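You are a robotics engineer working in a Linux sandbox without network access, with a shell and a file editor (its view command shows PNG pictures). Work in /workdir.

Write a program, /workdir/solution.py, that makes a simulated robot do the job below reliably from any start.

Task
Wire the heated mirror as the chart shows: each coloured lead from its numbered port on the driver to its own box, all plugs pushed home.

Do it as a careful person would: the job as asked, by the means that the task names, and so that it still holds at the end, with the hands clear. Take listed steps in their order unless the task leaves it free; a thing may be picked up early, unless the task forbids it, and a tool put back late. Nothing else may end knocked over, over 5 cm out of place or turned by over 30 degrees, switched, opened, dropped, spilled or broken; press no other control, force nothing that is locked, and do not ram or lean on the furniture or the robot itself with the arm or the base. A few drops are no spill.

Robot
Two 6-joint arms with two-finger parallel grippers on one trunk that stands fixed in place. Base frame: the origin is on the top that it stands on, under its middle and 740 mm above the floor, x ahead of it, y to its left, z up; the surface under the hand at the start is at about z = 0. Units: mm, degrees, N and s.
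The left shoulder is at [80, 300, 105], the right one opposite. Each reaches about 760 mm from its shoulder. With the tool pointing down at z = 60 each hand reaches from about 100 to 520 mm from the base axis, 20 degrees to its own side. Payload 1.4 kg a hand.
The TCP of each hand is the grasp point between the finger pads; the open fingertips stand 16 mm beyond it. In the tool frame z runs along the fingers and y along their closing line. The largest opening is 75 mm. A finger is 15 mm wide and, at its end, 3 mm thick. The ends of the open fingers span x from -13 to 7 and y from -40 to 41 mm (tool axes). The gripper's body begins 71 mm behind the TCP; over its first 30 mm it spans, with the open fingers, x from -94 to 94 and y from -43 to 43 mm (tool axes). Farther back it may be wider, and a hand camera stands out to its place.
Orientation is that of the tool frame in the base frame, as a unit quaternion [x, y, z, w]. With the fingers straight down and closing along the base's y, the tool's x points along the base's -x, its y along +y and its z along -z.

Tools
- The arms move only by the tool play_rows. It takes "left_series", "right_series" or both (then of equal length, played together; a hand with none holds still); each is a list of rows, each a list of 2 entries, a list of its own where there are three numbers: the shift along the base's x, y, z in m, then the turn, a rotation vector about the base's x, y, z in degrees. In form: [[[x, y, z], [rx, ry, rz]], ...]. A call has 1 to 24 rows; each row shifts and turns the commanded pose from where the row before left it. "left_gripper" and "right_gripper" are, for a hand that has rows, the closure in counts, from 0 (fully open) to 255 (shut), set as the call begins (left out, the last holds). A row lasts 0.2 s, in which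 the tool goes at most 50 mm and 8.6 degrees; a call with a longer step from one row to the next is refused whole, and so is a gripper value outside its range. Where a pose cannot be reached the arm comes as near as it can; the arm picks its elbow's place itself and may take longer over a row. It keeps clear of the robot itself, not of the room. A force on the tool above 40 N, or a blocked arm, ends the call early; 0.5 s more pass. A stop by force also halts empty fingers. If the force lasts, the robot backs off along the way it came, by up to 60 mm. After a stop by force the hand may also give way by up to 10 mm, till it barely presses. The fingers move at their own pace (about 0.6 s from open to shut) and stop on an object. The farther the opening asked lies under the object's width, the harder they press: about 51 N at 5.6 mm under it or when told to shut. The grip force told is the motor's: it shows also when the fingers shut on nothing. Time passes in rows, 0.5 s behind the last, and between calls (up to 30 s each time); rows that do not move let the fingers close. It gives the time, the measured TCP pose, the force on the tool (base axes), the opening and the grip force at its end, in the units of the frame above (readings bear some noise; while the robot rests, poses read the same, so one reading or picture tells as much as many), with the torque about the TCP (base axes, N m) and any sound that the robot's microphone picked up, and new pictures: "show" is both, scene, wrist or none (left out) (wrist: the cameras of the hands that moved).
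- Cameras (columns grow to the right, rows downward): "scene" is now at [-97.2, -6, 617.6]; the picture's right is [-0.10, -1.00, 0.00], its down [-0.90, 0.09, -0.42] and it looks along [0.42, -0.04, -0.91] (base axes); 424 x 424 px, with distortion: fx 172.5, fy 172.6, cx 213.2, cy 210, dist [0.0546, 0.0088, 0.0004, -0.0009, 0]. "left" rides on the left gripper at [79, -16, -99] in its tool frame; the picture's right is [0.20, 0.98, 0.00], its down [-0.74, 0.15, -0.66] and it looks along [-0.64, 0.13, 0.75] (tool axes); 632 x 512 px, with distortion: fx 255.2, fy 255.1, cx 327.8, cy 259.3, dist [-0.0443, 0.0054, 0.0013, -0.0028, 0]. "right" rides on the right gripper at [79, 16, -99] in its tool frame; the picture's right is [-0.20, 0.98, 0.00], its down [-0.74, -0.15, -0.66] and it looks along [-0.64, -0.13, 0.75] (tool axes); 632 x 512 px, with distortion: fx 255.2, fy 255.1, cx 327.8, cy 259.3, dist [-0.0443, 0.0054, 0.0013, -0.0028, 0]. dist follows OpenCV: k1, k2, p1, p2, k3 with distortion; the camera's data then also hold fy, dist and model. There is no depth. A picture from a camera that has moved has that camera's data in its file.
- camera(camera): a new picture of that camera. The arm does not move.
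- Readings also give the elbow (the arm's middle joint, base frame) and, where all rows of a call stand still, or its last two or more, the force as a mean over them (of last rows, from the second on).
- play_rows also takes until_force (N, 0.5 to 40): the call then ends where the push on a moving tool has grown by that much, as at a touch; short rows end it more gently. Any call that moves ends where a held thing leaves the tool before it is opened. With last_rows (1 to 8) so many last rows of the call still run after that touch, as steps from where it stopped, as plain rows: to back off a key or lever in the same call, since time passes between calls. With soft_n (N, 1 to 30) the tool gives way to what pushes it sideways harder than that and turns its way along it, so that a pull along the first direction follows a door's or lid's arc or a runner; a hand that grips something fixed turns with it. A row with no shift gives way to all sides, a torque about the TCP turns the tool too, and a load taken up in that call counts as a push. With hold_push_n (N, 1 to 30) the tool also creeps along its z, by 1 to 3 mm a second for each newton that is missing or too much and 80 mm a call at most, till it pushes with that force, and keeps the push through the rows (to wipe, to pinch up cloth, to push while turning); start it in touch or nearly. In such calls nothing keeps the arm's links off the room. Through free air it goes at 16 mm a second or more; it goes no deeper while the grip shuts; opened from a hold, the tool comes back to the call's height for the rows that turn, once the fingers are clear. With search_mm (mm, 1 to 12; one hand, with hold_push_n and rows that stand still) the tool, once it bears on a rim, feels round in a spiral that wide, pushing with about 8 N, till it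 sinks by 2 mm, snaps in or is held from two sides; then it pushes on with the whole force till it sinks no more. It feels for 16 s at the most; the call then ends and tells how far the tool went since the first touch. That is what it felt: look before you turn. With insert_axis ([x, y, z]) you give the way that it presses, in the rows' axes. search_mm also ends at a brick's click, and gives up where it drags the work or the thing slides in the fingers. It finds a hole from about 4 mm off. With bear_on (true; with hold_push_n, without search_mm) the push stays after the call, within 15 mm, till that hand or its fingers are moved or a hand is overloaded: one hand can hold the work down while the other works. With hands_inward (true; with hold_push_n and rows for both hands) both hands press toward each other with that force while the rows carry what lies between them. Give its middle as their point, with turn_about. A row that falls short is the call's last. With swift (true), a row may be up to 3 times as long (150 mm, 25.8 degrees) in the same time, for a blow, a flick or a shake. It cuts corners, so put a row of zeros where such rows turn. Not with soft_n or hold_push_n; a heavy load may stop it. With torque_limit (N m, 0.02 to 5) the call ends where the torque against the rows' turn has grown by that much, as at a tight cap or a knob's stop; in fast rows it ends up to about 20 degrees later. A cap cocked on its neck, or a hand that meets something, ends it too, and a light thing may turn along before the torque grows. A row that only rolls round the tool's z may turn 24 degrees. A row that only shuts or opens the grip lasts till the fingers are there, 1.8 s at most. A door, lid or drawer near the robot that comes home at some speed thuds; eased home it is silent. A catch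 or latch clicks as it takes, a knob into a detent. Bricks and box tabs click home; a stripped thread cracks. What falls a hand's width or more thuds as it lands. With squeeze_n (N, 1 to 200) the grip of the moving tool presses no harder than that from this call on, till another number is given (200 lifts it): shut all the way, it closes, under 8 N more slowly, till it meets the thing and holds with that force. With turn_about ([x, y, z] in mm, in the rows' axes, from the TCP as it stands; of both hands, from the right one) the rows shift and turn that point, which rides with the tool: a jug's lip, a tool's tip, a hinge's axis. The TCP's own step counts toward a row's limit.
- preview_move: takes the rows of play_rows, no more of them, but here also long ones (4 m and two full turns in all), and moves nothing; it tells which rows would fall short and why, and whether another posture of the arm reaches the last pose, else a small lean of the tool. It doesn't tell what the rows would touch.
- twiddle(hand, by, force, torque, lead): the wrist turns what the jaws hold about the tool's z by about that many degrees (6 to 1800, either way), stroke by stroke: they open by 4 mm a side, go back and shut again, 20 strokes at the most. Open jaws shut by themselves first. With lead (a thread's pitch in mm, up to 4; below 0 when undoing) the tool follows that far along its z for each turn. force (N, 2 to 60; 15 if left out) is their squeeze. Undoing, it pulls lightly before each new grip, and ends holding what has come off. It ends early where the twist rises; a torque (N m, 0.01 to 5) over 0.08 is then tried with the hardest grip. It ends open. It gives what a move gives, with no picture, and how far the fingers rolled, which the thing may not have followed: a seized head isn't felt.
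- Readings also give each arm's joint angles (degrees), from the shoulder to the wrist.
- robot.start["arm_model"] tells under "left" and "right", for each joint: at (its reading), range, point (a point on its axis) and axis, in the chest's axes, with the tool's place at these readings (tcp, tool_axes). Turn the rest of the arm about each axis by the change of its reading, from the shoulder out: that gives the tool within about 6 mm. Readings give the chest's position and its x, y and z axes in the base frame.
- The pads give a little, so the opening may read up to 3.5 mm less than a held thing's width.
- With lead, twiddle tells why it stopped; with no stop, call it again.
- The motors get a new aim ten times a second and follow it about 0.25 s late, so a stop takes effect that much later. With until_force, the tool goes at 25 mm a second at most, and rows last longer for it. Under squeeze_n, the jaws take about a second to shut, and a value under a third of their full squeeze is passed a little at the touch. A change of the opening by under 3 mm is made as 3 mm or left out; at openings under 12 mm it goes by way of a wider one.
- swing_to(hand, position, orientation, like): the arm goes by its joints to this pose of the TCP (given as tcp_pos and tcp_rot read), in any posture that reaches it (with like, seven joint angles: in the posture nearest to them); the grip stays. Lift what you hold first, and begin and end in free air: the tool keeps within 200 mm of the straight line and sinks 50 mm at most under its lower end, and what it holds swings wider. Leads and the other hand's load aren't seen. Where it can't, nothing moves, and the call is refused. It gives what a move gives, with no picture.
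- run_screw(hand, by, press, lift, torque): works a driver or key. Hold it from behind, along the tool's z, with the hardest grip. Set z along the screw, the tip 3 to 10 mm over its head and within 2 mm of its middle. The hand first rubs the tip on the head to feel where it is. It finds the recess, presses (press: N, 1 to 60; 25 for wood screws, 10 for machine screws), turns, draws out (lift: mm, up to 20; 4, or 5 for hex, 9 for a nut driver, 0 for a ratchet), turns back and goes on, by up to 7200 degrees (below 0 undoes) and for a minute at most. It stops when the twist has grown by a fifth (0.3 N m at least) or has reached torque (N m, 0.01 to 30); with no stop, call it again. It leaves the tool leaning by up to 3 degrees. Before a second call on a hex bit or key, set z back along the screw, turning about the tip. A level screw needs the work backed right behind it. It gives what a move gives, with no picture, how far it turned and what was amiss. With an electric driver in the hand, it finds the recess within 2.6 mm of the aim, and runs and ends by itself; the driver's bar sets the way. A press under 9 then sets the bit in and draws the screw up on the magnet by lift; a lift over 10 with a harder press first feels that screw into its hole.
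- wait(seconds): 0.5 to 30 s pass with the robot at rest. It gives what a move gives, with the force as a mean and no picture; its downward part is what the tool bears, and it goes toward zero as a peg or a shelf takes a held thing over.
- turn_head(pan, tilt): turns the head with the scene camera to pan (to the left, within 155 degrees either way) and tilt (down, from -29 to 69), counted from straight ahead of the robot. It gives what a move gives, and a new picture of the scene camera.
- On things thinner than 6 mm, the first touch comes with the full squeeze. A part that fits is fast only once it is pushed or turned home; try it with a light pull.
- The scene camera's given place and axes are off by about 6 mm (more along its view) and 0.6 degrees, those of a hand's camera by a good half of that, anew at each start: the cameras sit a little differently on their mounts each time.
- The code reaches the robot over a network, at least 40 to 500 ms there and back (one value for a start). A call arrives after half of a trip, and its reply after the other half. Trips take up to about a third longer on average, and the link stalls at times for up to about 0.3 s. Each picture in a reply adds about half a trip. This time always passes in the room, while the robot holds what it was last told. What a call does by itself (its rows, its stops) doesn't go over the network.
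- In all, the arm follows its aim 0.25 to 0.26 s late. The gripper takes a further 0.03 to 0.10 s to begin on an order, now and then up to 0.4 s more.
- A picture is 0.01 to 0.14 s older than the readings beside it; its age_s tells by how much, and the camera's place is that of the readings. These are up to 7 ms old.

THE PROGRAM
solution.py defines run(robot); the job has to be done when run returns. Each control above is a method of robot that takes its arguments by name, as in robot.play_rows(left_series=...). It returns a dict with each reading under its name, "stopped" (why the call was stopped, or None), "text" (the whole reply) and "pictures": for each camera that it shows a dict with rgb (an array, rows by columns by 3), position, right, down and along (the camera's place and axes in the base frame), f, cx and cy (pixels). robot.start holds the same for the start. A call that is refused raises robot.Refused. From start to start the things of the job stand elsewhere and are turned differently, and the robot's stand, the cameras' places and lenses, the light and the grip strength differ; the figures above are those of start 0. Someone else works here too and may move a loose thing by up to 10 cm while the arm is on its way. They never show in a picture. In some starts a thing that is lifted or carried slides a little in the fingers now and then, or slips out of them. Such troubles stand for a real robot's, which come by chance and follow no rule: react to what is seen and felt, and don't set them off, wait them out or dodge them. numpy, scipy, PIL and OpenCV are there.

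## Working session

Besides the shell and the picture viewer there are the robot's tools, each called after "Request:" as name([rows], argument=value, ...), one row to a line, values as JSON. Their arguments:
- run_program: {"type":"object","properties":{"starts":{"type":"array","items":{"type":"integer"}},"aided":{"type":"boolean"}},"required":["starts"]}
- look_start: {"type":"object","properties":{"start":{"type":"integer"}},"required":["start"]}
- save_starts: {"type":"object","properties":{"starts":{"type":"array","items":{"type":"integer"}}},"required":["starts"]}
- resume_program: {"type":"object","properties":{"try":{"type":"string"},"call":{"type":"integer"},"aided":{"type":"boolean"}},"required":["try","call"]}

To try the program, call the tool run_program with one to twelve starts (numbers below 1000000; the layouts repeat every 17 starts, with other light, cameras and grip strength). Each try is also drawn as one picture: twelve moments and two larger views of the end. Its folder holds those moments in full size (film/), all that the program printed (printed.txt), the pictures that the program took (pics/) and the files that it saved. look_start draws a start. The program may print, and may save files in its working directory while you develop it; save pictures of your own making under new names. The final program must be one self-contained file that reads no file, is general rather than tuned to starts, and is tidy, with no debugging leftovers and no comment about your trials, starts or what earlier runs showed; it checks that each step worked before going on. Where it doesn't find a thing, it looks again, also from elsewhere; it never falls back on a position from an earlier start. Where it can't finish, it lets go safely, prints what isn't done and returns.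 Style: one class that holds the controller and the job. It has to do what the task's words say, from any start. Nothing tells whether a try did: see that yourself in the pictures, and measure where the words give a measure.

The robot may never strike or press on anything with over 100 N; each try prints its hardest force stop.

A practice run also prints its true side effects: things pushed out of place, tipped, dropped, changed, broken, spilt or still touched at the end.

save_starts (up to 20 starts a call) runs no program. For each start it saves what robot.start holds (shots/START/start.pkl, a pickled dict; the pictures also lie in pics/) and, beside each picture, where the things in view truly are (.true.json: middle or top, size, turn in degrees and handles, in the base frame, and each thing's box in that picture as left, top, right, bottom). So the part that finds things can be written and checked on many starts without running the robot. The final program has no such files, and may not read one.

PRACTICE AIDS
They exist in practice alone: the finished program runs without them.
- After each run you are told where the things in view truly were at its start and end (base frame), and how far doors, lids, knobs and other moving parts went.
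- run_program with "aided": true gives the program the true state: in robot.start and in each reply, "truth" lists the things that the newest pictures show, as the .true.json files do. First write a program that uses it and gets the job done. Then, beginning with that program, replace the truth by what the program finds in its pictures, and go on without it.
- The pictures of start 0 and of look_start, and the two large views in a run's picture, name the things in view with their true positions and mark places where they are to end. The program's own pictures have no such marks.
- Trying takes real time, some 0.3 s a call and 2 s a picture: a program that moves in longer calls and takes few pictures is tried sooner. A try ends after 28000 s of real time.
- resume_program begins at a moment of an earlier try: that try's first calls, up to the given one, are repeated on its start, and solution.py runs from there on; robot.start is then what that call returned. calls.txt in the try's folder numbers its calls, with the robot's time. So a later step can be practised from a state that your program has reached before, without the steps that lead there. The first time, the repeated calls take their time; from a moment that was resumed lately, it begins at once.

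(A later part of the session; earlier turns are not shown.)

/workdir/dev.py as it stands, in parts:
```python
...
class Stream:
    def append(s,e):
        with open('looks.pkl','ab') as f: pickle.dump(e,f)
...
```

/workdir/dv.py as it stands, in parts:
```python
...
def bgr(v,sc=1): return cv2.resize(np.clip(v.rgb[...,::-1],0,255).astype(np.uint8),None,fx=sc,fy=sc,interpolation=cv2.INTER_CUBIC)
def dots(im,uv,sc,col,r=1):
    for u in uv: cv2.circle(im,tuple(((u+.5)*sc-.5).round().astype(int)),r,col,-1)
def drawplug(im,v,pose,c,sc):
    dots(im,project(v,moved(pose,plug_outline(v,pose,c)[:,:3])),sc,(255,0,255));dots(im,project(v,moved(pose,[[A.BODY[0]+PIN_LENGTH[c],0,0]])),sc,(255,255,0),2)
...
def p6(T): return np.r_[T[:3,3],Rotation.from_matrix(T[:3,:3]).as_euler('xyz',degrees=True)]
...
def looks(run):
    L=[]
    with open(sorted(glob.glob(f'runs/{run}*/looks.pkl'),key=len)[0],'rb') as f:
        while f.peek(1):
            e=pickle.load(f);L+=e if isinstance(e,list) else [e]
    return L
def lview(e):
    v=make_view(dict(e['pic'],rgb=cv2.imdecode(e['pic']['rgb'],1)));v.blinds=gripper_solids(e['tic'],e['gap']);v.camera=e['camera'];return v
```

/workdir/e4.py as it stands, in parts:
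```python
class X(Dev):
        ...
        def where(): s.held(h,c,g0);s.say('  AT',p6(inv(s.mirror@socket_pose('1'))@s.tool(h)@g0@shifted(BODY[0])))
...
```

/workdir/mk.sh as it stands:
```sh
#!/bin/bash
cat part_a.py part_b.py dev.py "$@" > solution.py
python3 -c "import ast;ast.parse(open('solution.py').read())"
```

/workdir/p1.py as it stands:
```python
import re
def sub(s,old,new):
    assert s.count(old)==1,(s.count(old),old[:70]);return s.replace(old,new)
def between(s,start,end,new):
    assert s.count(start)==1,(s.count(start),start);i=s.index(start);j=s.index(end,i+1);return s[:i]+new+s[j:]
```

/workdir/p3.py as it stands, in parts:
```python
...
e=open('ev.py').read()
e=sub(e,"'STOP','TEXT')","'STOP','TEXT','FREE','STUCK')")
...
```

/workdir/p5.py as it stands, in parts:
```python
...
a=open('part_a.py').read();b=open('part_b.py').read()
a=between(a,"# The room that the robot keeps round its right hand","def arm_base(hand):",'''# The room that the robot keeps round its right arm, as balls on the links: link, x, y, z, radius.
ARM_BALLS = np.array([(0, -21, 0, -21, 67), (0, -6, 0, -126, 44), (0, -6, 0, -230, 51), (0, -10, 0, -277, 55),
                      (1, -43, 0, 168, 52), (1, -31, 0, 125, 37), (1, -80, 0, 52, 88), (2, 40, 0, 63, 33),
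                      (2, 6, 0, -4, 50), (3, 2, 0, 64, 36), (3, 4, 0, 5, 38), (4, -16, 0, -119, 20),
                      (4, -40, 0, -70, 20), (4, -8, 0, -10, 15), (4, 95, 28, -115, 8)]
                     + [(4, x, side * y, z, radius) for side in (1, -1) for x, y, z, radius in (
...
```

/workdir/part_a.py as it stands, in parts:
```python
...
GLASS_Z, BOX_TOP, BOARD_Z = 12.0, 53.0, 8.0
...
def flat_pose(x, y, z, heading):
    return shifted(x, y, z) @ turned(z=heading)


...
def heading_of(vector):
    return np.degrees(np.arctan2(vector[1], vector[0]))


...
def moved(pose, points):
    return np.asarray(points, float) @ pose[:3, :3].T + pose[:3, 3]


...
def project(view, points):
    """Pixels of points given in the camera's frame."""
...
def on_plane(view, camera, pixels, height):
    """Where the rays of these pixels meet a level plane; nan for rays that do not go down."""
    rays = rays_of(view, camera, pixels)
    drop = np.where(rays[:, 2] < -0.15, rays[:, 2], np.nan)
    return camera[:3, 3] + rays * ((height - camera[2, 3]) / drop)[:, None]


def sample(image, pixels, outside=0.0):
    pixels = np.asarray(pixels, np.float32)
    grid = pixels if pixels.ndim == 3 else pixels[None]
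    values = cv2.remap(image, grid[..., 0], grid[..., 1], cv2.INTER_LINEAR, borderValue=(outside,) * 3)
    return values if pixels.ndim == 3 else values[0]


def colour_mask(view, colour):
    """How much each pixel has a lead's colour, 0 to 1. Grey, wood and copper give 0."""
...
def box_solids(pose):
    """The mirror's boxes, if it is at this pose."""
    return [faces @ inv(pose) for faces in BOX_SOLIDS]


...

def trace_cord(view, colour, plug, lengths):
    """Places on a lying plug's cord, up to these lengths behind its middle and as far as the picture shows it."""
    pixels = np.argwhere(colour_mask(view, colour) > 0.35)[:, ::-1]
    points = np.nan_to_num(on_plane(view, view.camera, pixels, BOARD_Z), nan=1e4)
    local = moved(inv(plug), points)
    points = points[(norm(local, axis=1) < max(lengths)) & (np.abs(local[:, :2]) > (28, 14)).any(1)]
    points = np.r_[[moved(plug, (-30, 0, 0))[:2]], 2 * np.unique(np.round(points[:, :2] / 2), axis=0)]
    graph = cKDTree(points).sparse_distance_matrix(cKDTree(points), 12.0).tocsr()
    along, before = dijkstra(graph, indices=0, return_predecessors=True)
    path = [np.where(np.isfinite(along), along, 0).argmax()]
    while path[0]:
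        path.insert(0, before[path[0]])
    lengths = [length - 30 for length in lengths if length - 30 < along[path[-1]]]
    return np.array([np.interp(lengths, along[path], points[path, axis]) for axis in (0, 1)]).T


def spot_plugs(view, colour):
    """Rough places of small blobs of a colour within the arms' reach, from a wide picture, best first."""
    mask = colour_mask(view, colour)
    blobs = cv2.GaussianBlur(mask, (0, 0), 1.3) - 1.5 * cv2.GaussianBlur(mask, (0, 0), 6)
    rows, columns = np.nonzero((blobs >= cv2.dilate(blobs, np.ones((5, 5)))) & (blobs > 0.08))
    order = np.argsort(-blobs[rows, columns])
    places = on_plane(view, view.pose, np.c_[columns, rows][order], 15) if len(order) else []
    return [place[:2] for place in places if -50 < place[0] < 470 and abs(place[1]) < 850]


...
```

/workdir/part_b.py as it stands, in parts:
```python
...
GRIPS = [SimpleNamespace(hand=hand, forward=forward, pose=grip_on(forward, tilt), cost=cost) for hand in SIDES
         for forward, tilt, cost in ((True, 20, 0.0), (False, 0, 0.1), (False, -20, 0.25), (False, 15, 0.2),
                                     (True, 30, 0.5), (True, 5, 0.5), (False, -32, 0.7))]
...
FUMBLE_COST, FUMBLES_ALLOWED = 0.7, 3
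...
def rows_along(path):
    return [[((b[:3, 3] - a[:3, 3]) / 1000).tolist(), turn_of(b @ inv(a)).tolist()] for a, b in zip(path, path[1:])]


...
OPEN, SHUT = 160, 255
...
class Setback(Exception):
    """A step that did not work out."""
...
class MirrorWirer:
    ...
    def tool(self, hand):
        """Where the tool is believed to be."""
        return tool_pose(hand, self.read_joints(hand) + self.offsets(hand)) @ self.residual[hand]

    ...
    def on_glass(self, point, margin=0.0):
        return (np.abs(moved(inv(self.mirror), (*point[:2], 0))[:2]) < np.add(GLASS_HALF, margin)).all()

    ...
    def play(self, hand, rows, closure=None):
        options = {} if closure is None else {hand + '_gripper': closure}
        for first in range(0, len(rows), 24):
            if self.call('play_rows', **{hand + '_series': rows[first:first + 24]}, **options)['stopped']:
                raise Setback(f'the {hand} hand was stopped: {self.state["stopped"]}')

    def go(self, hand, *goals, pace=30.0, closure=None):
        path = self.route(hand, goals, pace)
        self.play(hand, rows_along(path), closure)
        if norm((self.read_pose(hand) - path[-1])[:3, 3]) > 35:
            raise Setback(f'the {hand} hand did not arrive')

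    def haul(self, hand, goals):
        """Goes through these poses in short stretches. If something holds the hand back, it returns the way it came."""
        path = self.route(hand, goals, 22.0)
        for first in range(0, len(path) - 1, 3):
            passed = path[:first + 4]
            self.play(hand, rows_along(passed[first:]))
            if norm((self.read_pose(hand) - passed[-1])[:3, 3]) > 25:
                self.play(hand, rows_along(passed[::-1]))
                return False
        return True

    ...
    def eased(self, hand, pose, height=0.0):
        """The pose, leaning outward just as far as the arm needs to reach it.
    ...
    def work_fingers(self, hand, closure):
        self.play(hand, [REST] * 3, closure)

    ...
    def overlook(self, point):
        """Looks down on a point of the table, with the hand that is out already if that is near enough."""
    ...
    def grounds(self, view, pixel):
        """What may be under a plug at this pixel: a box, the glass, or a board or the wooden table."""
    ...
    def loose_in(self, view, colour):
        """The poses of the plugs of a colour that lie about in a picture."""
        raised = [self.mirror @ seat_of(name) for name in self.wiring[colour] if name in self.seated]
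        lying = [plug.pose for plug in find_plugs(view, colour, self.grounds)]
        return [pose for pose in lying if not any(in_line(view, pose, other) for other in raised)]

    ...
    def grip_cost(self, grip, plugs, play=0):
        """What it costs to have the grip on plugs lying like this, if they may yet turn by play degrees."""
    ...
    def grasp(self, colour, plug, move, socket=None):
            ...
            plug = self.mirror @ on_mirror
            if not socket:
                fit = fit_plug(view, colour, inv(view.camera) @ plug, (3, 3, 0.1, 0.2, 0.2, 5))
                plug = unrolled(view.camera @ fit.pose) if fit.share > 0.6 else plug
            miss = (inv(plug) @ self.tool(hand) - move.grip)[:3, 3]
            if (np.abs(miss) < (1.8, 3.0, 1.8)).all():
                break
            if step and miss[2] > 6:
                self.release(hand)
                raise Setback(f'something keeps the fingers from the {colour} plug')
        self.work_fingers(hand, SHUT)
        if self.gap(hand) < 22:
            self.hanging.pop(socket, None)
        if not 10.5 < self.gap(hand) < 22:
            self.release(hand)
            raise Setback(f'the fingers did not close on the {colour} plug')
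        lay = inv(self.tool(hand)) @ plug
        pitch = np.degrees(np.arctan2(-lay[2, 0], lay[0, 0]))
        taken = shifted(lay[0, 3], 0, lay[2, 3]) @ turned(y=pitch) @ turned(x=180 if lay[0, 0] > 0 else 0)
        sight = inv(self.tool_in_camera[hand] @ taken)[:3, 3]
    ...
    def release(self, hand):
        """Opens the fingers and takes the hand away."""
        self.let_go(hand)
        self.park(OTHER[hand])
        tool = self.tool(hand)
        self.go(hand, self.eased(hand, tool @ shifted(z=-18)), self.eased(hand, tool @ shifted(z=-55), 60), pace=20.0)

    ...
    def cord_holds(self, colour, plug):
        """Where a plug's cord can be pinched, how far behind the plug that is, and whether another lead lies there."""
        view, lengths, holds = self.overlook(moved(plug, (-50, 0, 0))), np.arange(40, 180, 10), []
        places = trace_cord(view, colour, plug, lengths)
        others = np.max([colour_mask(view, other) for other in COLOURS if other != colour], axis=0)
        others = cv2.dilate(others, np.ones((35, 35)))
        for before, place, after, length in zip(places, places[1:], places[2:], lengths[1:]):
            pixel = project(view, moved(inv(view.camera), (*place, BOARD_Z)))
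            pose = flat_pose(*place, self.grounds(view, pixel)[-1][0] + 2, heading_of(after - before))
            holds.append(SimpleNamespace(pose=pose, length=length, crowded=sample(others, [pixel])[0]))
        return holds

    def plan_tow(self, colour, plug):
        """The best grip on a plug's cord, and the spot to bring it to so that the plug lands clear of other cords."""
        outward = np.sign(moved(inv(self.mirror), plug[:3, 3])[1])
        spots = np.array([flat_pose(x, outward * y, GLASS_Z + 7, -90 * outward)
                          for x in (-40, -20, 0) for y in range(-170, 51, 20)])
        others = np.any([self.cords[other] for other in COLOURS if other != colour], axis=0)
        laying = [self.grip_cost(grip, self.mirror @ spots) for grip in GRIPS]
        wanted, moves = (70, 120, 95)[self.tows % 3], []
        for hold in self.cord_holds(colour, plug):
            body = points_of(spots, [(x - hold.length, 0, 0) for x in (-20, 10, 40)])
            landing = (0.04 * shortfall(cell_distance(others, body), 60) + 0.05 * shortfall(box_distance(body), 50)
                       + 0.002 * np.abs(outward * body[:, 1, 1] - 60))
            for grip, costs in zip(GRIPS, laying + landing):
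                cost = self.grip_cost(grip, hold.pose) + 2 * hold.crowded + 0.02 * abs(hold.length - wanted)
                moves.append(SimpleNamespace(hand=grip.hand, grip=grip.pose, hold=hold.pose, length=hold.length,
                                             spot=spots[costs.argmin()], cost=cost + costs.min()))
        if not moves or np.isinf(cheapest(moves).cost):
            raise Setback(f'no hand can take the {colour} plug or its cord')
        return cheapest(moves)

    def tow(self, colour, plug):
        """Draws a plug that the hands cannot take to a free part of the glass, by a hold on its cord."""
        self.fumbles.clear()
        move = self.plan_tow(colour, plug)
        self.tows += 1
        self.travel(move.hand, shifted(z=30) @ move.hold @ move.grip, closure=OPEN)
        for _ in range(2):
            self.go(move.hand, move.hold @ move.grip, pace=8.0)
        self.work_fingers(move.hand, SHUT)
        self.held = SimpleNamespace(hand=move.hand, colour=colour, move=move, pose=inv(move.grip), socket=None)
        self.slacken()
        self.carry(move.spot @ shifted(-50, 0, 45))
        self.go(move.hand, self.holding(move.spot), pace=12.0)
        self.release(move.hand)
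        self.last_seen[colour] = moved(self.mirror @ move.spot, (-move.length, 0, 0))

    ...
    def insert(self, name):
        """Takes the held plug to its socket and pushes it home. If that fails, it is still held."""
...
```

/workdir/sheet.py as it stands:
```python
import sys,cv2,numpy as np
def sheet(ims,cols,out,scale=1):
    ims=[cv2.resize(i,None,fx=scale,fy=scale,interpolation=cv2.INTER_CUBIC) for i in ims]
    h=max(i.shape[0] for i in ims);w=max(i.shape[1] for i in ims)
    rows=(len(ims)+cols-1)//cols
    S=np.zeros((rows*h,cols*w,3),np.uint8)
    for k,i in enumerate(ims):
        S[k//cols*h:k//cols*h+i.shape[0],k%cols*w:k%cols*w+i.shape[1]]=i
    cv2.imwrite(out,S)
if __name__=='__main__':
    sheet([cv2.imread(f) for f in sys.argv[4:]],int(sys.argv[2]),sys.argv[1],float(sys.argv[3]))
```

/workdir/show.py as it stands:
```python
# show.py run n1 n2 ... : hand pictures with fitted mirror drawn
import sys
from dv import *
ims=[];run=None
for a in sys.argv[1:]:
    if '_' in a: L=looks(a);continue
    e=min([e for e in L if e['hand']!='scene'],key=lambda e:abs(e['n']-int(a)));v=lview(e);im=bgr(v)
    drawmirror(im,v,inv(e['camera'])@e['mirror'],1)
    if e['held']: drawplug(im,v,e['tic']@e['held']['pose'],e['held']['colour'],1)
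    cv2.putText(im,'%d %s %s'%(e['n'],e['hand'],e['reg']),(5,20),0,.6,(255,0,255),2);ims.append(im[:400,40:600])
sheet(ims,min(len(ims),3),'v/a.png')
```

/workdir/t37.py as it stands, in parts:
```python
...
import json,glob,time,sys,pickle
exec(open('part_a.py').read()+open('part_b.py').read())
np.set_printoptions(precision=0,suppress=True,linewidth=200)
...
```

```bash
cd /workdir && python3 ev.py 037_start32; grep -h "haul\|towplan\|towed" runs/037_start32/trace.txt | cut -c1-150; tail -32 runs/037_start32/trace.txt | cut -c1-200
```

```text
349 gre>4 @(-96,341,141) SETBACK something keeps the fingers from the green plug
   ... x2
396 gre>4 @(-107,329,151) NOTE TOW green [-106.6 328.9 150.9]
417 gre>4 @(-1,-69,43) INS r3/0 p14 p20 SEATED
455 gre>LAMPB @(-71,220,100) LAY l1(-5,-150,-120)
491 gre>LAMPB @(-5,-145,-98) LAY l0(10,-150,12)
515 gre>LAMPB @(13,-148,-37) INS r3/0 p14 p20 SEATED
554 red>3 @(-121,-480,157) LAY r1(-50,15,132)
589 red>3 @(-51,12,106) INS r3/10 FAILED LAY r3(-35,-150,96)
626 red>3 @(-37,-149,118) INS r3/0 p14 p20 SEATED
670 red>HEATER @(-87,-359,-106) LAY r0(-35,-120,120)
711 red>HEATER @(-71,-102,108) LOST
   ... x2
733 red>HEATER @(-72,-102,107) NOTE TOW red [ -72. -101.6 106.7] SETBACK no hand can take the red plug or its cord
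741 red>HEATER @(-72,-102,106) LOST
   ... x2
766 red>HEATER @(-72,-102,107) NOTE TOW red [ -71.9 -101.8 106.7] SETBACK no hand can take the red plug or its cord
774 red>HEATER @(-72,-102,106) LOST
   ... x2
799 red>HEATER @(-72,-102,107) NOTE TOW red [ -71.9 -101.9 106.8] SETBACK no hand can take the red plug or its cord CRASH ^^^^^^^^^^^^^^^^^^^^^^^^ | RuntimeError: too many setbacks | END 7 real 1703 s cpu 207
400  715    towplan left len 70 cost 1.3 [-40.9 311.6  10.  -11.4] [   0. -130.  -90.]
414  735    haul ok 8 maxlag 5
417  740   towed [(288, 56, 19, -45.0, 90), (211, 343, 10, 15.0, 75)]
433  777    haul ok 4 maxlag 7
485  858    haul ok 9 maxlag 5
509  899    haul ok 8 maxlag 6
532  945    haul ok 5 maxlag 6
583 1024    haul ok 10 maxlag 6
610 1084    haul ok 7 maxlag 6
620 1095    haul ok 8 maxlag 6
644 1136    haul ok 8 maxlag 5
705 1222    haul ok 9 maxlag 4
771 1440   seek red calls 5 [ -71.9 -101.8   18.8   -2.5  106.7] [(218, 21, 19, -163.0, 89)]
771 1440  plan red HEATER from [ -71.9 -101.8  106.7] [inf inf inf inf inf inf inf inf inf inf inf inf 6.5 inf] 12 [ -35. -120.   96.]
771 1440 NOTE TOW red [ -71.9 -101.8  106.7]
773 1447     look l 191 0.93  corr [ 0.8 -0.   0.2 -0.   0.1 -0. ] F [-1.8, 3.2, -0.5] gap 28.1
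773 1447 SETBACK no hand can take the red plug or its cord
774 1453 ADVANCE red HEATER
777 1459     look l 261 0.94  corr [-0.3 -0.2 -0.3 -0.  -0.   0. ] F [3.7, -5.0, 3.1] gap 28.1
777 1459   seek red calls 3 [ -71.9 -101.7   19.    -3.4  106.2] [(218, 21, 19, -163.0, 89)]
777 1459  plan red HEATER from [ -71.9 -101.7  106.2] [inf inf inf inf inf inf inf inf inf inf inf inf 4.4 inf] 12 [ -35. -120.   96.]
781 1477     look r 194 0.86  corr [ 0.1 -0.3 -0.2  0.1  0.1 -0.1] F [3.2, 4.0, 2.1] gap 28.1
781 1477 LOST red [225.6  22.5  19.    0.   -3.4 108.5] [(351, 106, 34, 92.0, 91), (218, 21, 19, -163.0, 89)]
781 1477 ADVANCE red HEATER
786 1492     look l 258 0.94  corr [-0.6  0.   0.1  0.1 -0.1 -0. ] F [-1.8, 2.2, -1.3] gap 28.1
786 1492   seek red calls 5 [ -72.  -101.5   19.1   -4.8  106.5] [(218, 21, 19, -163.0, 89)]
786 1492  plan red HEATER from [ -72.  -101.5  106.5] [inf inf inf inf inf inf inf inf inf inf inf inf 5.2 inf] 12 [ -35. -120.   96.]
790 1510     look r 194 0.87  corr [-0.2  0.9  0.3 -0.1 -0.2 -0.1] F [-0.7, 0.0, 2.1] gap 28.1
790 1510 LOST red [225.6  22.7  19.1   0.   -4.8 108.8] [(351, 106, 34, 92.0, 91), (218, 21, 19, -163.0, 89)]
790 1510 ADVANCE red HEATER
795 1525     look l 262 0.94  corr [ 0.1  0.  -0.1 -0.1 -0.   0. ] F [0.0, 1.0, -1.8] gap 28.1
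795 1525   seek red calls 5 [ -71.8 -101.9   18.6   -1.5  106.3] [(218, 21, 19, -163.0, 89)]
795 1525  plan red HEATER from [ -71.8 -101.9  106.3] [inf inf inf inf inf inf inf inf inf inf inf inf 5.8 inf] 12 [ -35. -120.   96.]
799 1543     look r 192 0.86  corr [-0.4 -0.5  0.4  0.2  0.1  0.2] F [1.3, 2.9, 1.7] gap 28.1
799 1543 LOST red [225.9  22.5  18.6   0.   -1.5 108.5] [(351, 106, 34, 92.0, 91), (218, 21, 19, -163.0, 89)]
799 1543 ADVANCE red HEATER
804 1559     look l 259 0.94  corr [-0.2 -0.   0.1 -0.   0.  -0. ] F [-0.5, 0.2, -0.5] gap 28.1
804 1559   seek red calls 5 [ -71.9 -101.9   19.3   -5.4  106.8] [(218, 21, 19, -163.0, 89)]
804 1559  plan red HEATER from [ -71.9 -101.9  106.8] [inf inf inf inf inf inf inf inf inf inf inf inf 6.6 inf] 12 [ -35. -120.   96.]
804 1559 NOTE TOW red [ -71.9 -101.9  106.8]
806 1566     look l 196 0.92  corr [ 0.7  0.5  0.1 -0.1  0.1 -0.1] F [-1.8, 1.9, -1.0] gap 28.1
806 1566 SETBACK no hand can take the red plug or its cord
806 1566 CRASH n_path>.Setback: no hand can take the red plug or its cord |  | During handling of the above exception, another exception occurred: |  | Traceback (most recent call last): |   File "sol
806 1566 END 7 real 1703 s cpu 207
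```

```bash
cd /workdir && python3 show.py 037_start32 706 708 771 773 781 && grep -n "^ *\(59\|60\|61\|62\|70\|71\)[0-9] " runs/037_start32/trace.txt | grep -v " look " | cut -c1-190
```

```text
170:593 1043   seek red calls 4 [-50.8  12.5  20.5  10.5 106. ] [(237, 136, 20, -160.0, 90)]
171:593 1043  plan red 3 from [-50.8  12.5 106. ] [inf 3.1 3.5 inf inf inf 4.4 0.8 inf inf inf 1.8 inf inf] 7 END lean 10
173:597 1063    plug [241.3 136.5  19.6   0.   -6.8 112. ] [(237, 136, 20, -160.0, 90)]
174:597 1063  plan red 3 from [-50.4  12.1 109.8] [inf 3.1 3.7 3.5 inf inf inf 1.5 inf inf inf 1.8 4.  inf] 7 END lean 10
176:599 1070    plug [243.1 131.4  20.7   0.  -13.1 113.5] [(237, 136, 20, -160.0, 90)]
178:602 1074   took right 7 gap 12.1 calls 3  [-5.2  0.  -4. ]
179:602 1074    slacken gap 12.1 [-49.6   6.5  20.7   0.6 -13.1 111.5]
180:602 1074 INSERT red right 7 3 lean 10 mirror [292.3 126.6   2.1] [(287, 126, 27, -88.0, 0)]
181:610 1084    haul ok 7 maxlag 6
183:611 1084    at [-34.3   3.4  45.3  10.   13.6   2.7] true [-31.1   2.9  43. ] 77 held [ 1.7  0.4 -1.2 13.3] INSECURE [-5.4 -0.5 -4.7] 
184:611 1084 FAILED 3 [292.5 126.6   2.1]
185:611 1084 LAY red right 7 [ -35. -150.   96.]
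186:620 1095    haul ok 8 maxlag 6
188:621 1095    at [-19.5  -3.8  52.1  -0.1   1.8  -0.4] true [-16.5  -3.5  49.5] 91 held [ 1.6  0.3 -0.5 16.5] INSECURE [-5.2 -0.4 -5.3] 
190:623 1097    at [-12.6  -0.   13.1  -0.8  -0.1  -0.1] true [-10.2  -1.3  11.5] 93 held [ 0.4  0.3 -0.5 14.7] INSECURE [-4.9 -0.3 -4.8] NOREG
191:626 1102 ADVANCE red 3
193:628 1105   seek red calls 2 [ -36.7 -149.3   20.5    7.9  117.7] [(255, -25, 20, -150.0, 86)]
194:628 1105  plan red 3 from [ -36.7 -149.3  117.7] [inf 3.9 inf inf inf inf inf inf 4.1 4.  inf 2.1 inf 4.9] 11 END lean 0
241:705 1222    haul ok 9 maxlag 4
243:706 1222    at [-19.4  -2.3  51.5   0.6   1.4  -0.3] true [-22.8  -0.9  48.5] 84 held [-0.6 -0.5 -0.  -0.1]  
245:708 1224    at [-16.1  -2.1  13.8  -0.7   0.4  -0.2] true [-19.2  -0.8  10.5] 85 held [-0.5 -0.5 -0.1  0.1]  
246:711 1230 ADVANCE red HEATER
248:713 1234   seek red calls 2 [ -71.3 -101.6   21.5   -8.7  108.2] [(218, 21, 19, -163.0, 89)]
249:713 1234  plan red HEATER from [ -71.3 -101.6  108.2] [inf inf inf inf inf inf inf inf inf inf inf inf 4.7 inf] 12 [ -35. -120.   96.]
251:715 1243 LOST red [225.3  23.4  21.5  -0.   -8.7 110.3] [(351, 106, 34, 92.0, 91), (218, 21, 19, -163.0, 89)]
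252:715 1243 ADVANCE red HEATER
```

View /workdir/v/a.png

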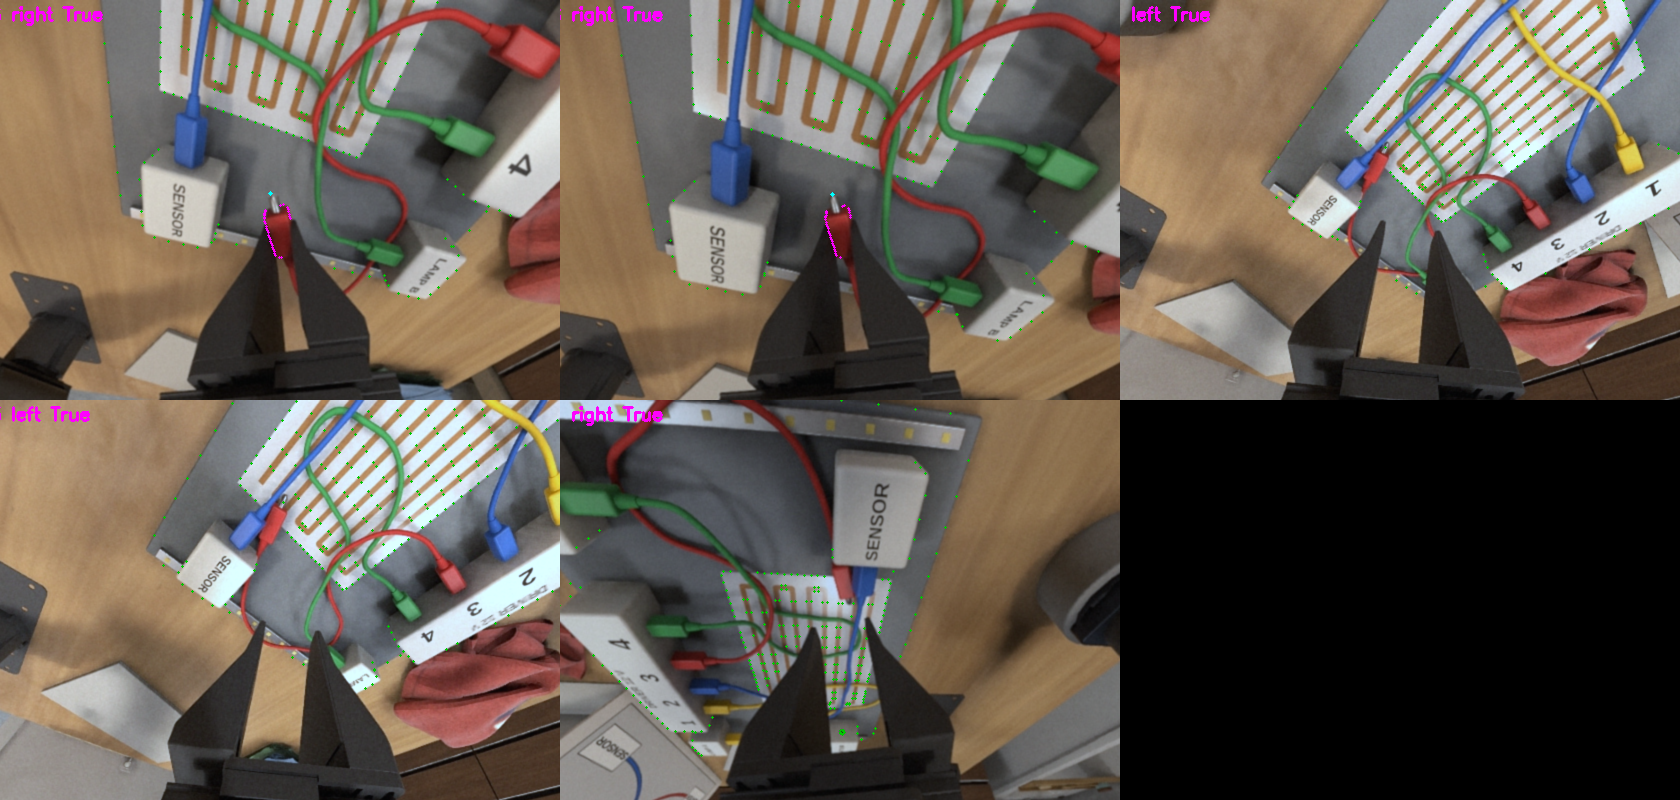

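```bash
cd /workdir && cat > t64.py <<'E'
from dv import *
import sys
exec(open('part_b.py').read())
run,n,c=sys.argv[1],int(sys.argv[2]),sys.argv[3]
L=looks(run);e=min([e for e in L if e['hand']!='scene'],key=lambda e:abs(e['n']-n));v=lview(e);v.blinds+=box_solids(inv(v.camera)@e['mirror'])
class R: start={}
s=MirrorWirer(R);S=pickle.load(open(f'runs/{run}/snaps.pkl','rb'));vars(s).update(pickle.loads(S[max(k for k in S if k<=n)]));s.state=e['state']
s.overlook=lambda p:v
im=bgr(v)
for p in s.loose_in(v,c):
    drawplug(im,v,inv(v.camera)@p,c,1)
    pl=trace_cord(v,c,p,np.arange(40,180,10));print(p6(inv(s.mirror)@p),len(pl))
    dots(im,project(v,moved(inv(v.camera),np.c_[pl,np.full(len(pl),8)])),1,(255,0,255),2)
    for h in s.cord_holds(c,p): print(h.length,p6(inv(s.mirror)@h.pose)[[0,1,2,5]],round(h.crowded,1),np.array([s.grip_cost(g,h.pose) for g in GRIPS]))
    try: m=s.plan_tow(c,p);print(m.hand,m.length,m.cost,p6(m.spot))
    except Setback as x: print(x)
sheet([im],1,'v/a.png')
E
python3 t64.py 037_start32 773 red
```

```text
[ -71.7 -102.1   19.1    0.     1.8  106.5] 0
no hand can take the red plug or its cord
```

```bash
cd /workdir && python3 - <<'E'
from p1 import *
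s=open('part_a.py').read()
s=between(s,"def trace_cord(","def spot_plugs(",'''def trace_cord(view, colour, plug, lengths):
    """Places on a lying plug's cord at these lengths behind its middle, as far as the picture shows it."""
    pixels = np.argwhere(colour_mask(view, colour) > 0.35)[:, ::-1]
    points = np.nan_to_num(on_plane(view, view.camera, pixels, BOARD_Z), nan=1e4)
    local = moved(inv(plug), points)
    points = points[(norm(local, axis=1) < max(lengths)) & (np.abs(local[:, :2]) > (28, 14)).any(1)]
    points = np.r_[[moved(plug, (-30, 0, 0))[:2]], 2 * np.unique(np.round(points[:, :2] / 2), axis=0)]
    tree = cKDTree(points)
    for gap in (12.0, 25.0, 45.0):
        along, before = dijkstra(tree.sparse_distance_matrix(tree, gap).tocsr(), indices=0, return_predecessors=True)
        path = [np.where(np.isfinite(along), along, 0).argmax()]
        if along[path[0]] > 90:
            break
    while path[0]:
        path.insert(0, before[path[0]])
    lengths = [length - 30 for length in lengths if length - 30 < along[path[-1]]]
    places = np.array([np.interp(lengths, along[path], points[path, axis]) for axis in (0, 1)]).T
    return points[tree.query(places)[1]]


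''')
open('part_a.py','w').write(s)
s=open('part_b.py').read()
s=sub(s,"[:3, 3]) > 25:\n                self.play(hand, rows_along(passed[::-1]))","[:3, 3]) > 20:\n                self.play(hand, rows_along(passed[::-1]))")
s=sub(s,'''        view, lengths, holds = self.overlook(moved(plug, (-50, 0, 0))), np.arange(40, 180, 10), []
''','''        view = self.overlook(moved(plug, (-(130, 50, 90)[self.tows % 3], 0, 0)))
        lengths, holds = np.arange(40, 180, 10), []
''')
s=sub(s,'''            pixel = project(view, moved(inv(view.camera), (*place, BOARD_Z)))
            pose = flat_pose(*place, self.grounds(view, pixel)[-1][0] + 2, heading_of(after - before))
            holds.append(SimpleNamespace(pose=pose, length=length, crowded=sample(others, [pixel])[0]))
''','''            if min(norm(place - before), norm(after - place)) > 5 and norm(after - before) < 26:
                pixel = project(view, moved(inv(view.camera), (*place, BOARD_Z)))
                pose = flat_pose(*place, self.grounds(view, pixel)[-1][0] + 2, heading_of(after - before))
                holds.append(SimpleNamespace(pose=pose, length=length, crowded=sample(others, [pixel])[0]))
''')
s=sub(s,"(70, 120, 95)[self.tows % 3]","(95, 70, 120)[self.tows % 3]")
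s=sub(s,'''        move = self.plan_tow(colour, plug)
        self.tows += 1
''','''        self.tows += 1
        move = self.plan_tow(colour, plug)
''')
open('part_b.py','w').write(s)
E
python3 t64.py 037_start32 773 red; python3 t64.py 036_start27 362 green | tail -3;  python3 t64.py 037_start32 773 red >/dev/null; grep -n "ADVANCE red HEATER" runs/037_start32/trace.txt | head -5
```

```text
[ -71.7 -102.1   19.1    0.     1.8  106.5] 14
70 [ -48.  -167.5   14.   -63.2] 0.2 [inf inf inf inf inf inf inf inf inf inf inf inf inf inf]
80 [ -42.3 -175.7   14.   -58.6] 0.5 [inf inf inf inf inf inf inf inf inf inf inf inf inf inf]
90 [ -36.7 -186.    14.   -55.4] 0.5 [inf inf inf inf inf 0.5 inf inf inf inf inf inf 0.5 inf]
100 [ -30.9 -192.2   14.   -39.1] 0.5 [0.  inf inf inf 0.8 0.5 inf 0.  0.1 inf 0.2 0.8 0.5 inf]
110 [ -21.2 -198.6   14.   -34.3] 0.5 [0.  inf inf inf inf 0.5 inf 0.  0.1 0.2 0.2 inf 0.5 inf]
120 [ -15.3 -202.8   14.   -25.4] 0.6 [0.  inf inf inf inf 0.5 inf 0.  0.1 0.2 0.4 inf 0.5 inf]
130 [  -7.4 -205.1   14.   -12.6] 0.6 [0.  inf inf inf inf 0.5 inf 0.  inf 0.2 inf inf 0.5 inf]
140 [   6.5 -207.7   14.     2.5] 0.6 [0.  inf 0.2 inf inf 0.5 inf 0.  inf inf inf inf 0.5 inf]
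150 [  16.7 -204.1   14.    21.7] 0.6 [0.  0.1 0.2 0.2 0.5 0.5 0.7 0.  inf inf inf 0.5 0.5 inf]
160 [  24.8 -200.4   14.    34.6] 0.6 [0.  0.1 0.2 0.2 0.5 0.5 0.8 0.  inf inf inf 0.5 0.5 inf]
right 100 3.8125695514678957 [-40.  70.  19.   0.   0.  90.]
150 [-18.9 136.8  14.  -51. ] 1.0 [0.5 inf inf inf inf 0.5 inf inf 0.4 inf 0.2 inf inf inf]
160 [-11.8 128.   14.  -51. ] 1.0 [0.1 inf inf inf inf 0.5 inf inf 0.4 inf 0.2 inf inf inf]
right 140 4.445487937927246 [   0. -150.   19.    0.    0.  -90.]
227:670 1173 ADVANCE red HEATER
246:711 1230 ADVANCE red HEATER
252:715 1243 ADVANCE red HEATER
258:724 1276 ADVANCE red HEATER
264:733 1308 ADVANCE red HEATER
```

```bash
cd /workdir && python3 - <<'E'
from p1 import *
s=open('part_b.py').read()
s=sub(s,"others = cv2.dilate(others, np.ones((35, 35)))","others = cv2.dilate(cv2.erode(others, np.ones((3, 3))), np.ones((37, 37)))")
open('part_b.py','w').write(s)
E
python3 t64.py 037_start32 773 red | cut -c1-50; cat > e33.py <<'E'
RESUMES=[('037_start32',733,1308)]
E
./mk.sh e33.py
```

```text
[ -71.7 -102.1   19.1    0.     1.8  106.5] 14
70 [ -48.  -167.5   14.   -63.2] 0.2 [inf inf inf 
80 [ -42.3 -175.7   14.   -58.6] 0.2 [inf inf inf 
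90 [ -36.7 -186.    14.   -55.4] 0.2 [inf inf inf 
100 [ -30.9 -192.2   14.   -39.1] 0.2 [0.  inf inf
110 [ -21.2 -198.6   14.   -34.3] 0.2 [0.  inf inf
120 [ -15.3 -202.8   14.   -25.4] 0.2 [0.  inf inf
130 [  -7.4 -205.1   14.   -12.6] 0.2 [0.  inf inf
140 [   6.5 -207.7   14.     2.5] 0.2 [0.  inf 0.2
150 [  16.7 -204.1   14.    21.7] 0.2 [0.  0.1 0.2
160 [  24.8 -200.4   14.    34.6] 0.2 [0.  0.1 0.2
right 100 3.1511950421333315 [-40.  70.  19.   0. 
```

Request:
resume_program(try="037_start32", call=733, aided=true)

```text
start 32: the program ran to its end; ended at 1799 s after 223 calls; force stops 0; side effects: none; picture: runs/038_start32/film.png
truly, at the start (base frame, mm): yellow lead middle [325.0, -349.0, 11.0]; yellow plug middle [221.0, -285.0, 15.0], turned -112.0 degrees; yellow plug middle [205.0, -324.0, 15.0], turned -112.0 degrees; blue lead middle [326.0, 508.0, 11.0]; blue plug middle [218.0, 570.0, 15.0], turned -110.0 degrees; blue plug middle [204.0, 531.0, 15.0], turned -110.0 degrees; red lead middle [294.0, -427.0, 11.0]; green lead middle [298.0, 429.0, 11.0]; green plug middle [191.0, 490.0, 15.0], turned -110.0 degrees; cable board middle [282.0, -377.0, 4.0], turned -112.0 degrees; wiring chart middle [561.0, 408.0, 133.0], turned -90.0 degrees; folded blue t-shirt middle [568.0, -347.0, 31.0], turned 1.0 degrees; folded green t-shirt middle [565.0, -349.0, 10.0], turned -1.0 degrees; lead board middle [284.0, 479.0, 4.0], turned -110.0 degrees; heated mirror middle [281.0, 29.0, 27.0], turned -89.0 degrees; small red t-shirt middle [562.0, 60.0, 22.0], its own corners (two of the hem, then the upper outer ends) [[511.0, 37.0, 3.0], [566.0, 66.0, 2.0], [594.0, -2.0, 1.0], [518.0, 175.0, 2.0]], the middle of its top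 edge [607.0, 95.0, 2.0], 22% lying open
truly, at the end (base frame, mm): yellow lead middle [231.0, 211.0, 21.0]; yellow plug middle [345.0, 186.0, 34.0], turned 90.0 degrees; yellow plug middle [347.0, 278.0, 34.0], turned 91.0 degrees; blue lead middle [232.0, 171.0, 24.0]; blue plug middle [194.0, 7.0, 34.0], turned -1.0 degrees; blue plug middle [346.0, 144.0, 34.0], turned 89.0 degrees; red lead middle [283.0, 7.0, 19.0]; red plug middle [344.0, 102.0, 34.0], turned 90.0 degrees; red plug middle [196.0, 37.0, 19.0], turned -152.0 degrees; green lead middle [254.0, 57.0, 24.0]; green plug middle [343.0, 60.0, 34.0], turned -90.0 degrees; green plug middle [344.0, -31.0, 34.0], turned -92.0 degrees; cable board middle [282.0, -377.0, 4.0], turned -112.0 degrees; lead board middle [284.0, 480.0, 4.0], turned -110.0 degrees; folded blue t-shirt middle [568.0, -347.0, 31.0], turned 1.0 degrees; folded green t-shirt middle [565.0, -349.0, 10.0], turned -1.0 degrees
Setback: the right hand was held back, as by a cord
Setback: the left hand was held back, as by a cord
Setback: no loose red plug was found
Setback: no loose red plug was found
Setback: the left hand was held back, as by a cord
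Setback: no loose red plug was found
CRASH         ^^^^^^^^^^^^^^^^^^^^^^^^^^^^^^^^^^^^^^^
RuntimeError: too many setbacks
```

```bash
cd /workdir && python3 ev.py 038_start32; grep -v " look " runs/038_start32/trace.txt | cut -c1-190 | head -60
```

```text
733 red>HEATER @(-73,-103,107) NOTE TOW red [ -73. -103.1 107.4] SETBACK the right hand was held back, as by a cord
753 red>HEATER @(-76,-97,111) NOTE TOW red [-75.9 -97.3 111.4] SETBACK the left hand was held back, as by a cord
777 red>HEATER SETBACK no loose red plug was found
   ... x1
883 red>HEATER @(-82,-87,119) NOTE TOW red [-81.9 -87.1 118.8] SETBACK the left hand was held back, as by a cord
904 red>HEATER SETBACK no loose red plug was found CRASH ^^^^^^^^^^^^^^^^^^^^^^^^ | RuntimeError: too many setbacks | END 7 real 536 s cpu 44
733 1308 ADVANCE red HEATER
738 1322   seek red calls 5 [ -73.  -103.1   18.8   -2.1  107.4] [(217, 20, 19, -161.0, 89)]
738 1322  plan red HEATER from [ -73.  -103.1  107.4] [inf inf inf inf inf inf inf inf inf inf inf inf 6.6 inf] 12 [ -35. -120.   96.]
738 1322 NOTE TOW red [ -73.  -103.1  107.4]
740 1330    towplan right len 120 cost 2.8 [  -9.1 -200.9   14.   -13.5] [-20.  30.  90.]
746 1347    slacken gap 16.7 [  -7.2 -193.6   16.8    0.4   -0.5   -8.8]
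749 1350    haul SNAG 2 maxlag 34
752 1355 SETBACK the right hand was held back, as by a cord
753 1359 ADVANCE red HEATER
760 1379   seek red calls 7 [-75.9 -97.3  18.8   0.5 111.4] [(203, 27, 19, -159.0, 90)]
760 1379  plan red HEATER from [-75.9 -97.3 111.4] [inf inf inf 2.  inf inf inf inf inf inf inf inf 4.3 inf] 3 END lean 30
760 1379 NOTE TOW red [-75.9 -97.3 111.4]
763 1394    towplan left len 110 cost 2.2 [ -10.4 -182.9   14.   -21.9] [  0. 110.  90.]
769 1413    slacken gap 2.0 [ -13.7 -191.2   26.1   -1.6   -1.2  -22.6]
772 1416    haul SNAG 2 maxlag 29
775 1421 SETBACK the left hand was held back, as by a cord
777 1427 ADVANCE red HEATER
829 1532 SETBACK no loose red plug was found
830 1535 ADVANCE red HEATER
882 1640 SETBACK no loose red plug was found
883 1643 ADVANCE red HEATER
890 1663   seek red calls 7 [-81.9 -87.1  19.5   4.8 118.8] [(197, 36, 19, -153.0, 90)]
890 1663  plan red HEATER from [-81.9 -87.1 118.8] [inf 2.2 inf 1.6 inf inf inf 3.6 inf inf inf inf 4.4 inf] 3 END lean 30
890 1663 NOTE TOW red [-81.9 -87.1 118.8]
892 1670    towplan left len 110 cost 3.2 [ -20.8 -176.5   14.   -32.4] [  0. 110.  90.]
896 1678    slacken gap 1.0 [ -20.5 -177.4   18.5   -0.3   -0.5  -32.6]
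897 1678     preview left hand would fall short: (row 17: joint 6 at its end (1 is at the shoulder); short by 19.0 mm and 5.0 degre
899 1681    haul SNAG 2 maxlag 23
902 1686 SETBACK the left hand was held back, as by a cord
904 1692 ADVANCE red HEATER
956 1798 SETBACK no loose red plug was found
956 1798 CRASH as found') | <run_path>.Setback: no loose red plug was found |  | During handling of the above exception, another exception occurred: |  | Traceback (most recent call last): |
956 1798 END 7 real 536 s cpu 44
```

```bash
cd /workdir && python3 show.py 038_start32 740 760 763 779 890 892
```

```text
(no output)
```

View /workdir/v/a.png

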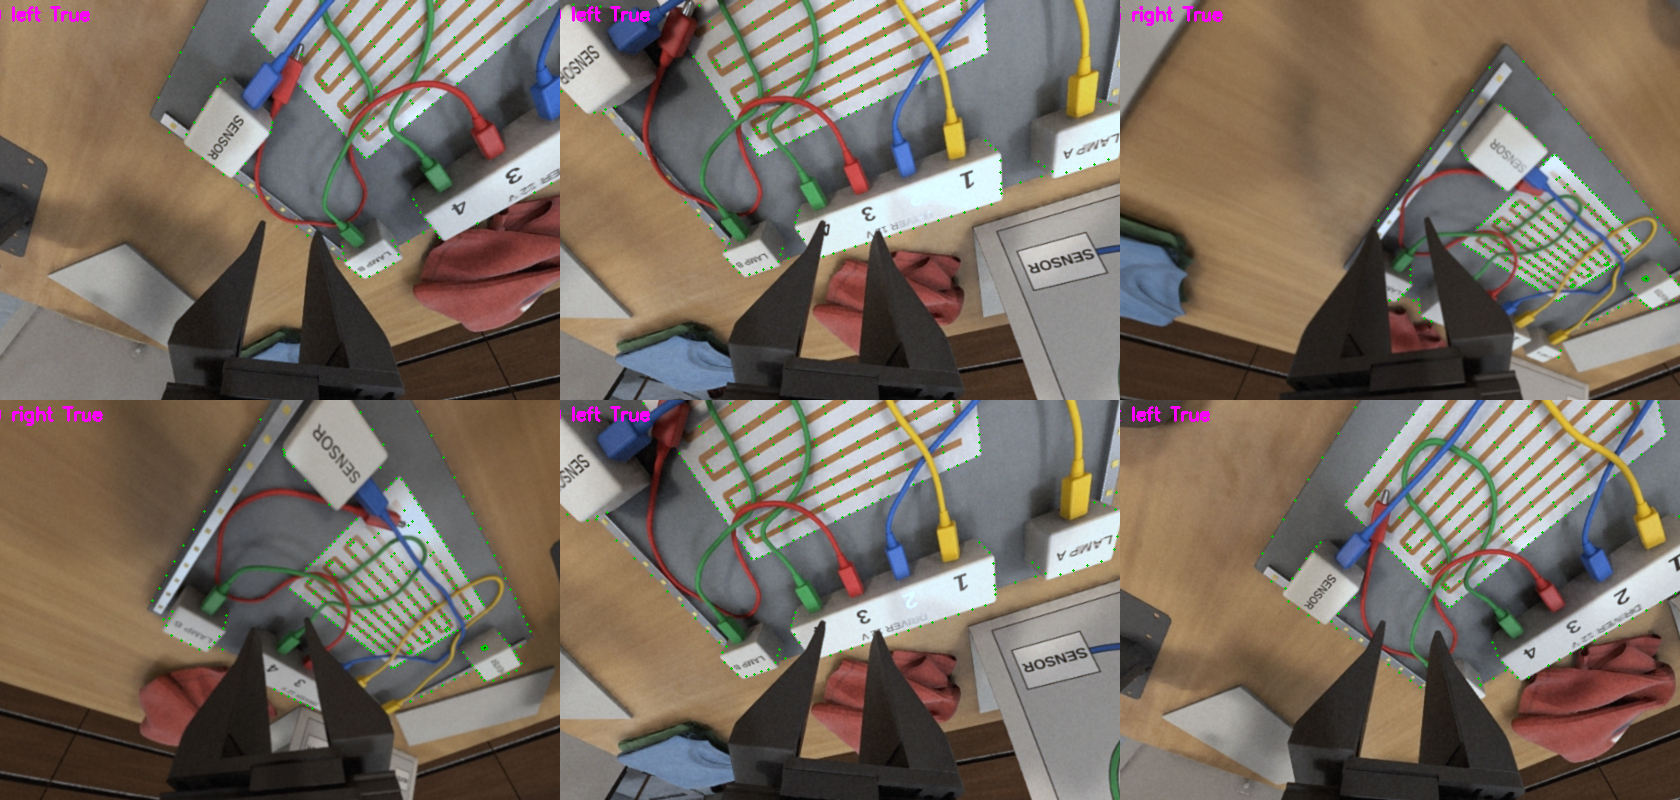

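```bash
cd /workdir && python3 - <<'E'
from p1 import *
s=open('part_b.py').read()
s=sub(s,'''            self.release(hand)
            self.go(hand, self.eased(hand, self.tool(hand), 220))
            self.fumbles[None] = FUMBLES_ALLOWED
''','''            self.fumbles['snag'] = FUMBLES_ALLOWED if self.gap(hand) > 10.5 else 0
            self.release(hand)
            self.go(hand, self.eased(hand, self.tool(hand), 220))
''')
s=sub(s,'''        self.work_fingers(move.hand, SHUT)
        self.held = SimpleNamespace(hand=move.hand, colour=colour, move=move, pose=inv(move.grip), socket=None)
''','''        self.work_fingers(move.hand, SHUT)
        if self.gap(move.hand) > 5.5:
            self.release(move.hand)
            raise Setback(f'the fingers closed on more than the {colour} cord')
        self.held = SimpleNamespace(hand=move.hand, colour=colour, move=move, pose=inv(move.grip), socket=None)
''')
s=sub(s,'''"""Where a plug's cord can be pinched, how far behind the plug that is, and whether another lead lies there."""''','''"""Where a plug's cord can be pinched, how far behind the plug that is, and what else is in the way there."""''')
s=sub(s,'''                holds.append(SimpleNamespace(pose=pose, length=length, crowded=sample(others, [pixel])[0]))
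''','''                at_rim = self.on_glass(place, 16) and not self.on_glass(place, -30)
                holds.append(SimpleNamespace(pose=pose, length=length, crowded=sample(others, [pixel])[0] + at_rim / 2))
''')
open('part_b.py','w').write(s)
E
./mk.sh; python3 t37.py 1 | cut -c1-400
```

```text
1 [ 294 -132 1] G l1(2.2) l0 | l1(2.7) r1 r0 Y r1(1.8) r0 | r1(3.2) r5 B l1(1.6) l0 | l1(2.0) r3 R r1(1.6) r0 | r1(1.7) l3
```

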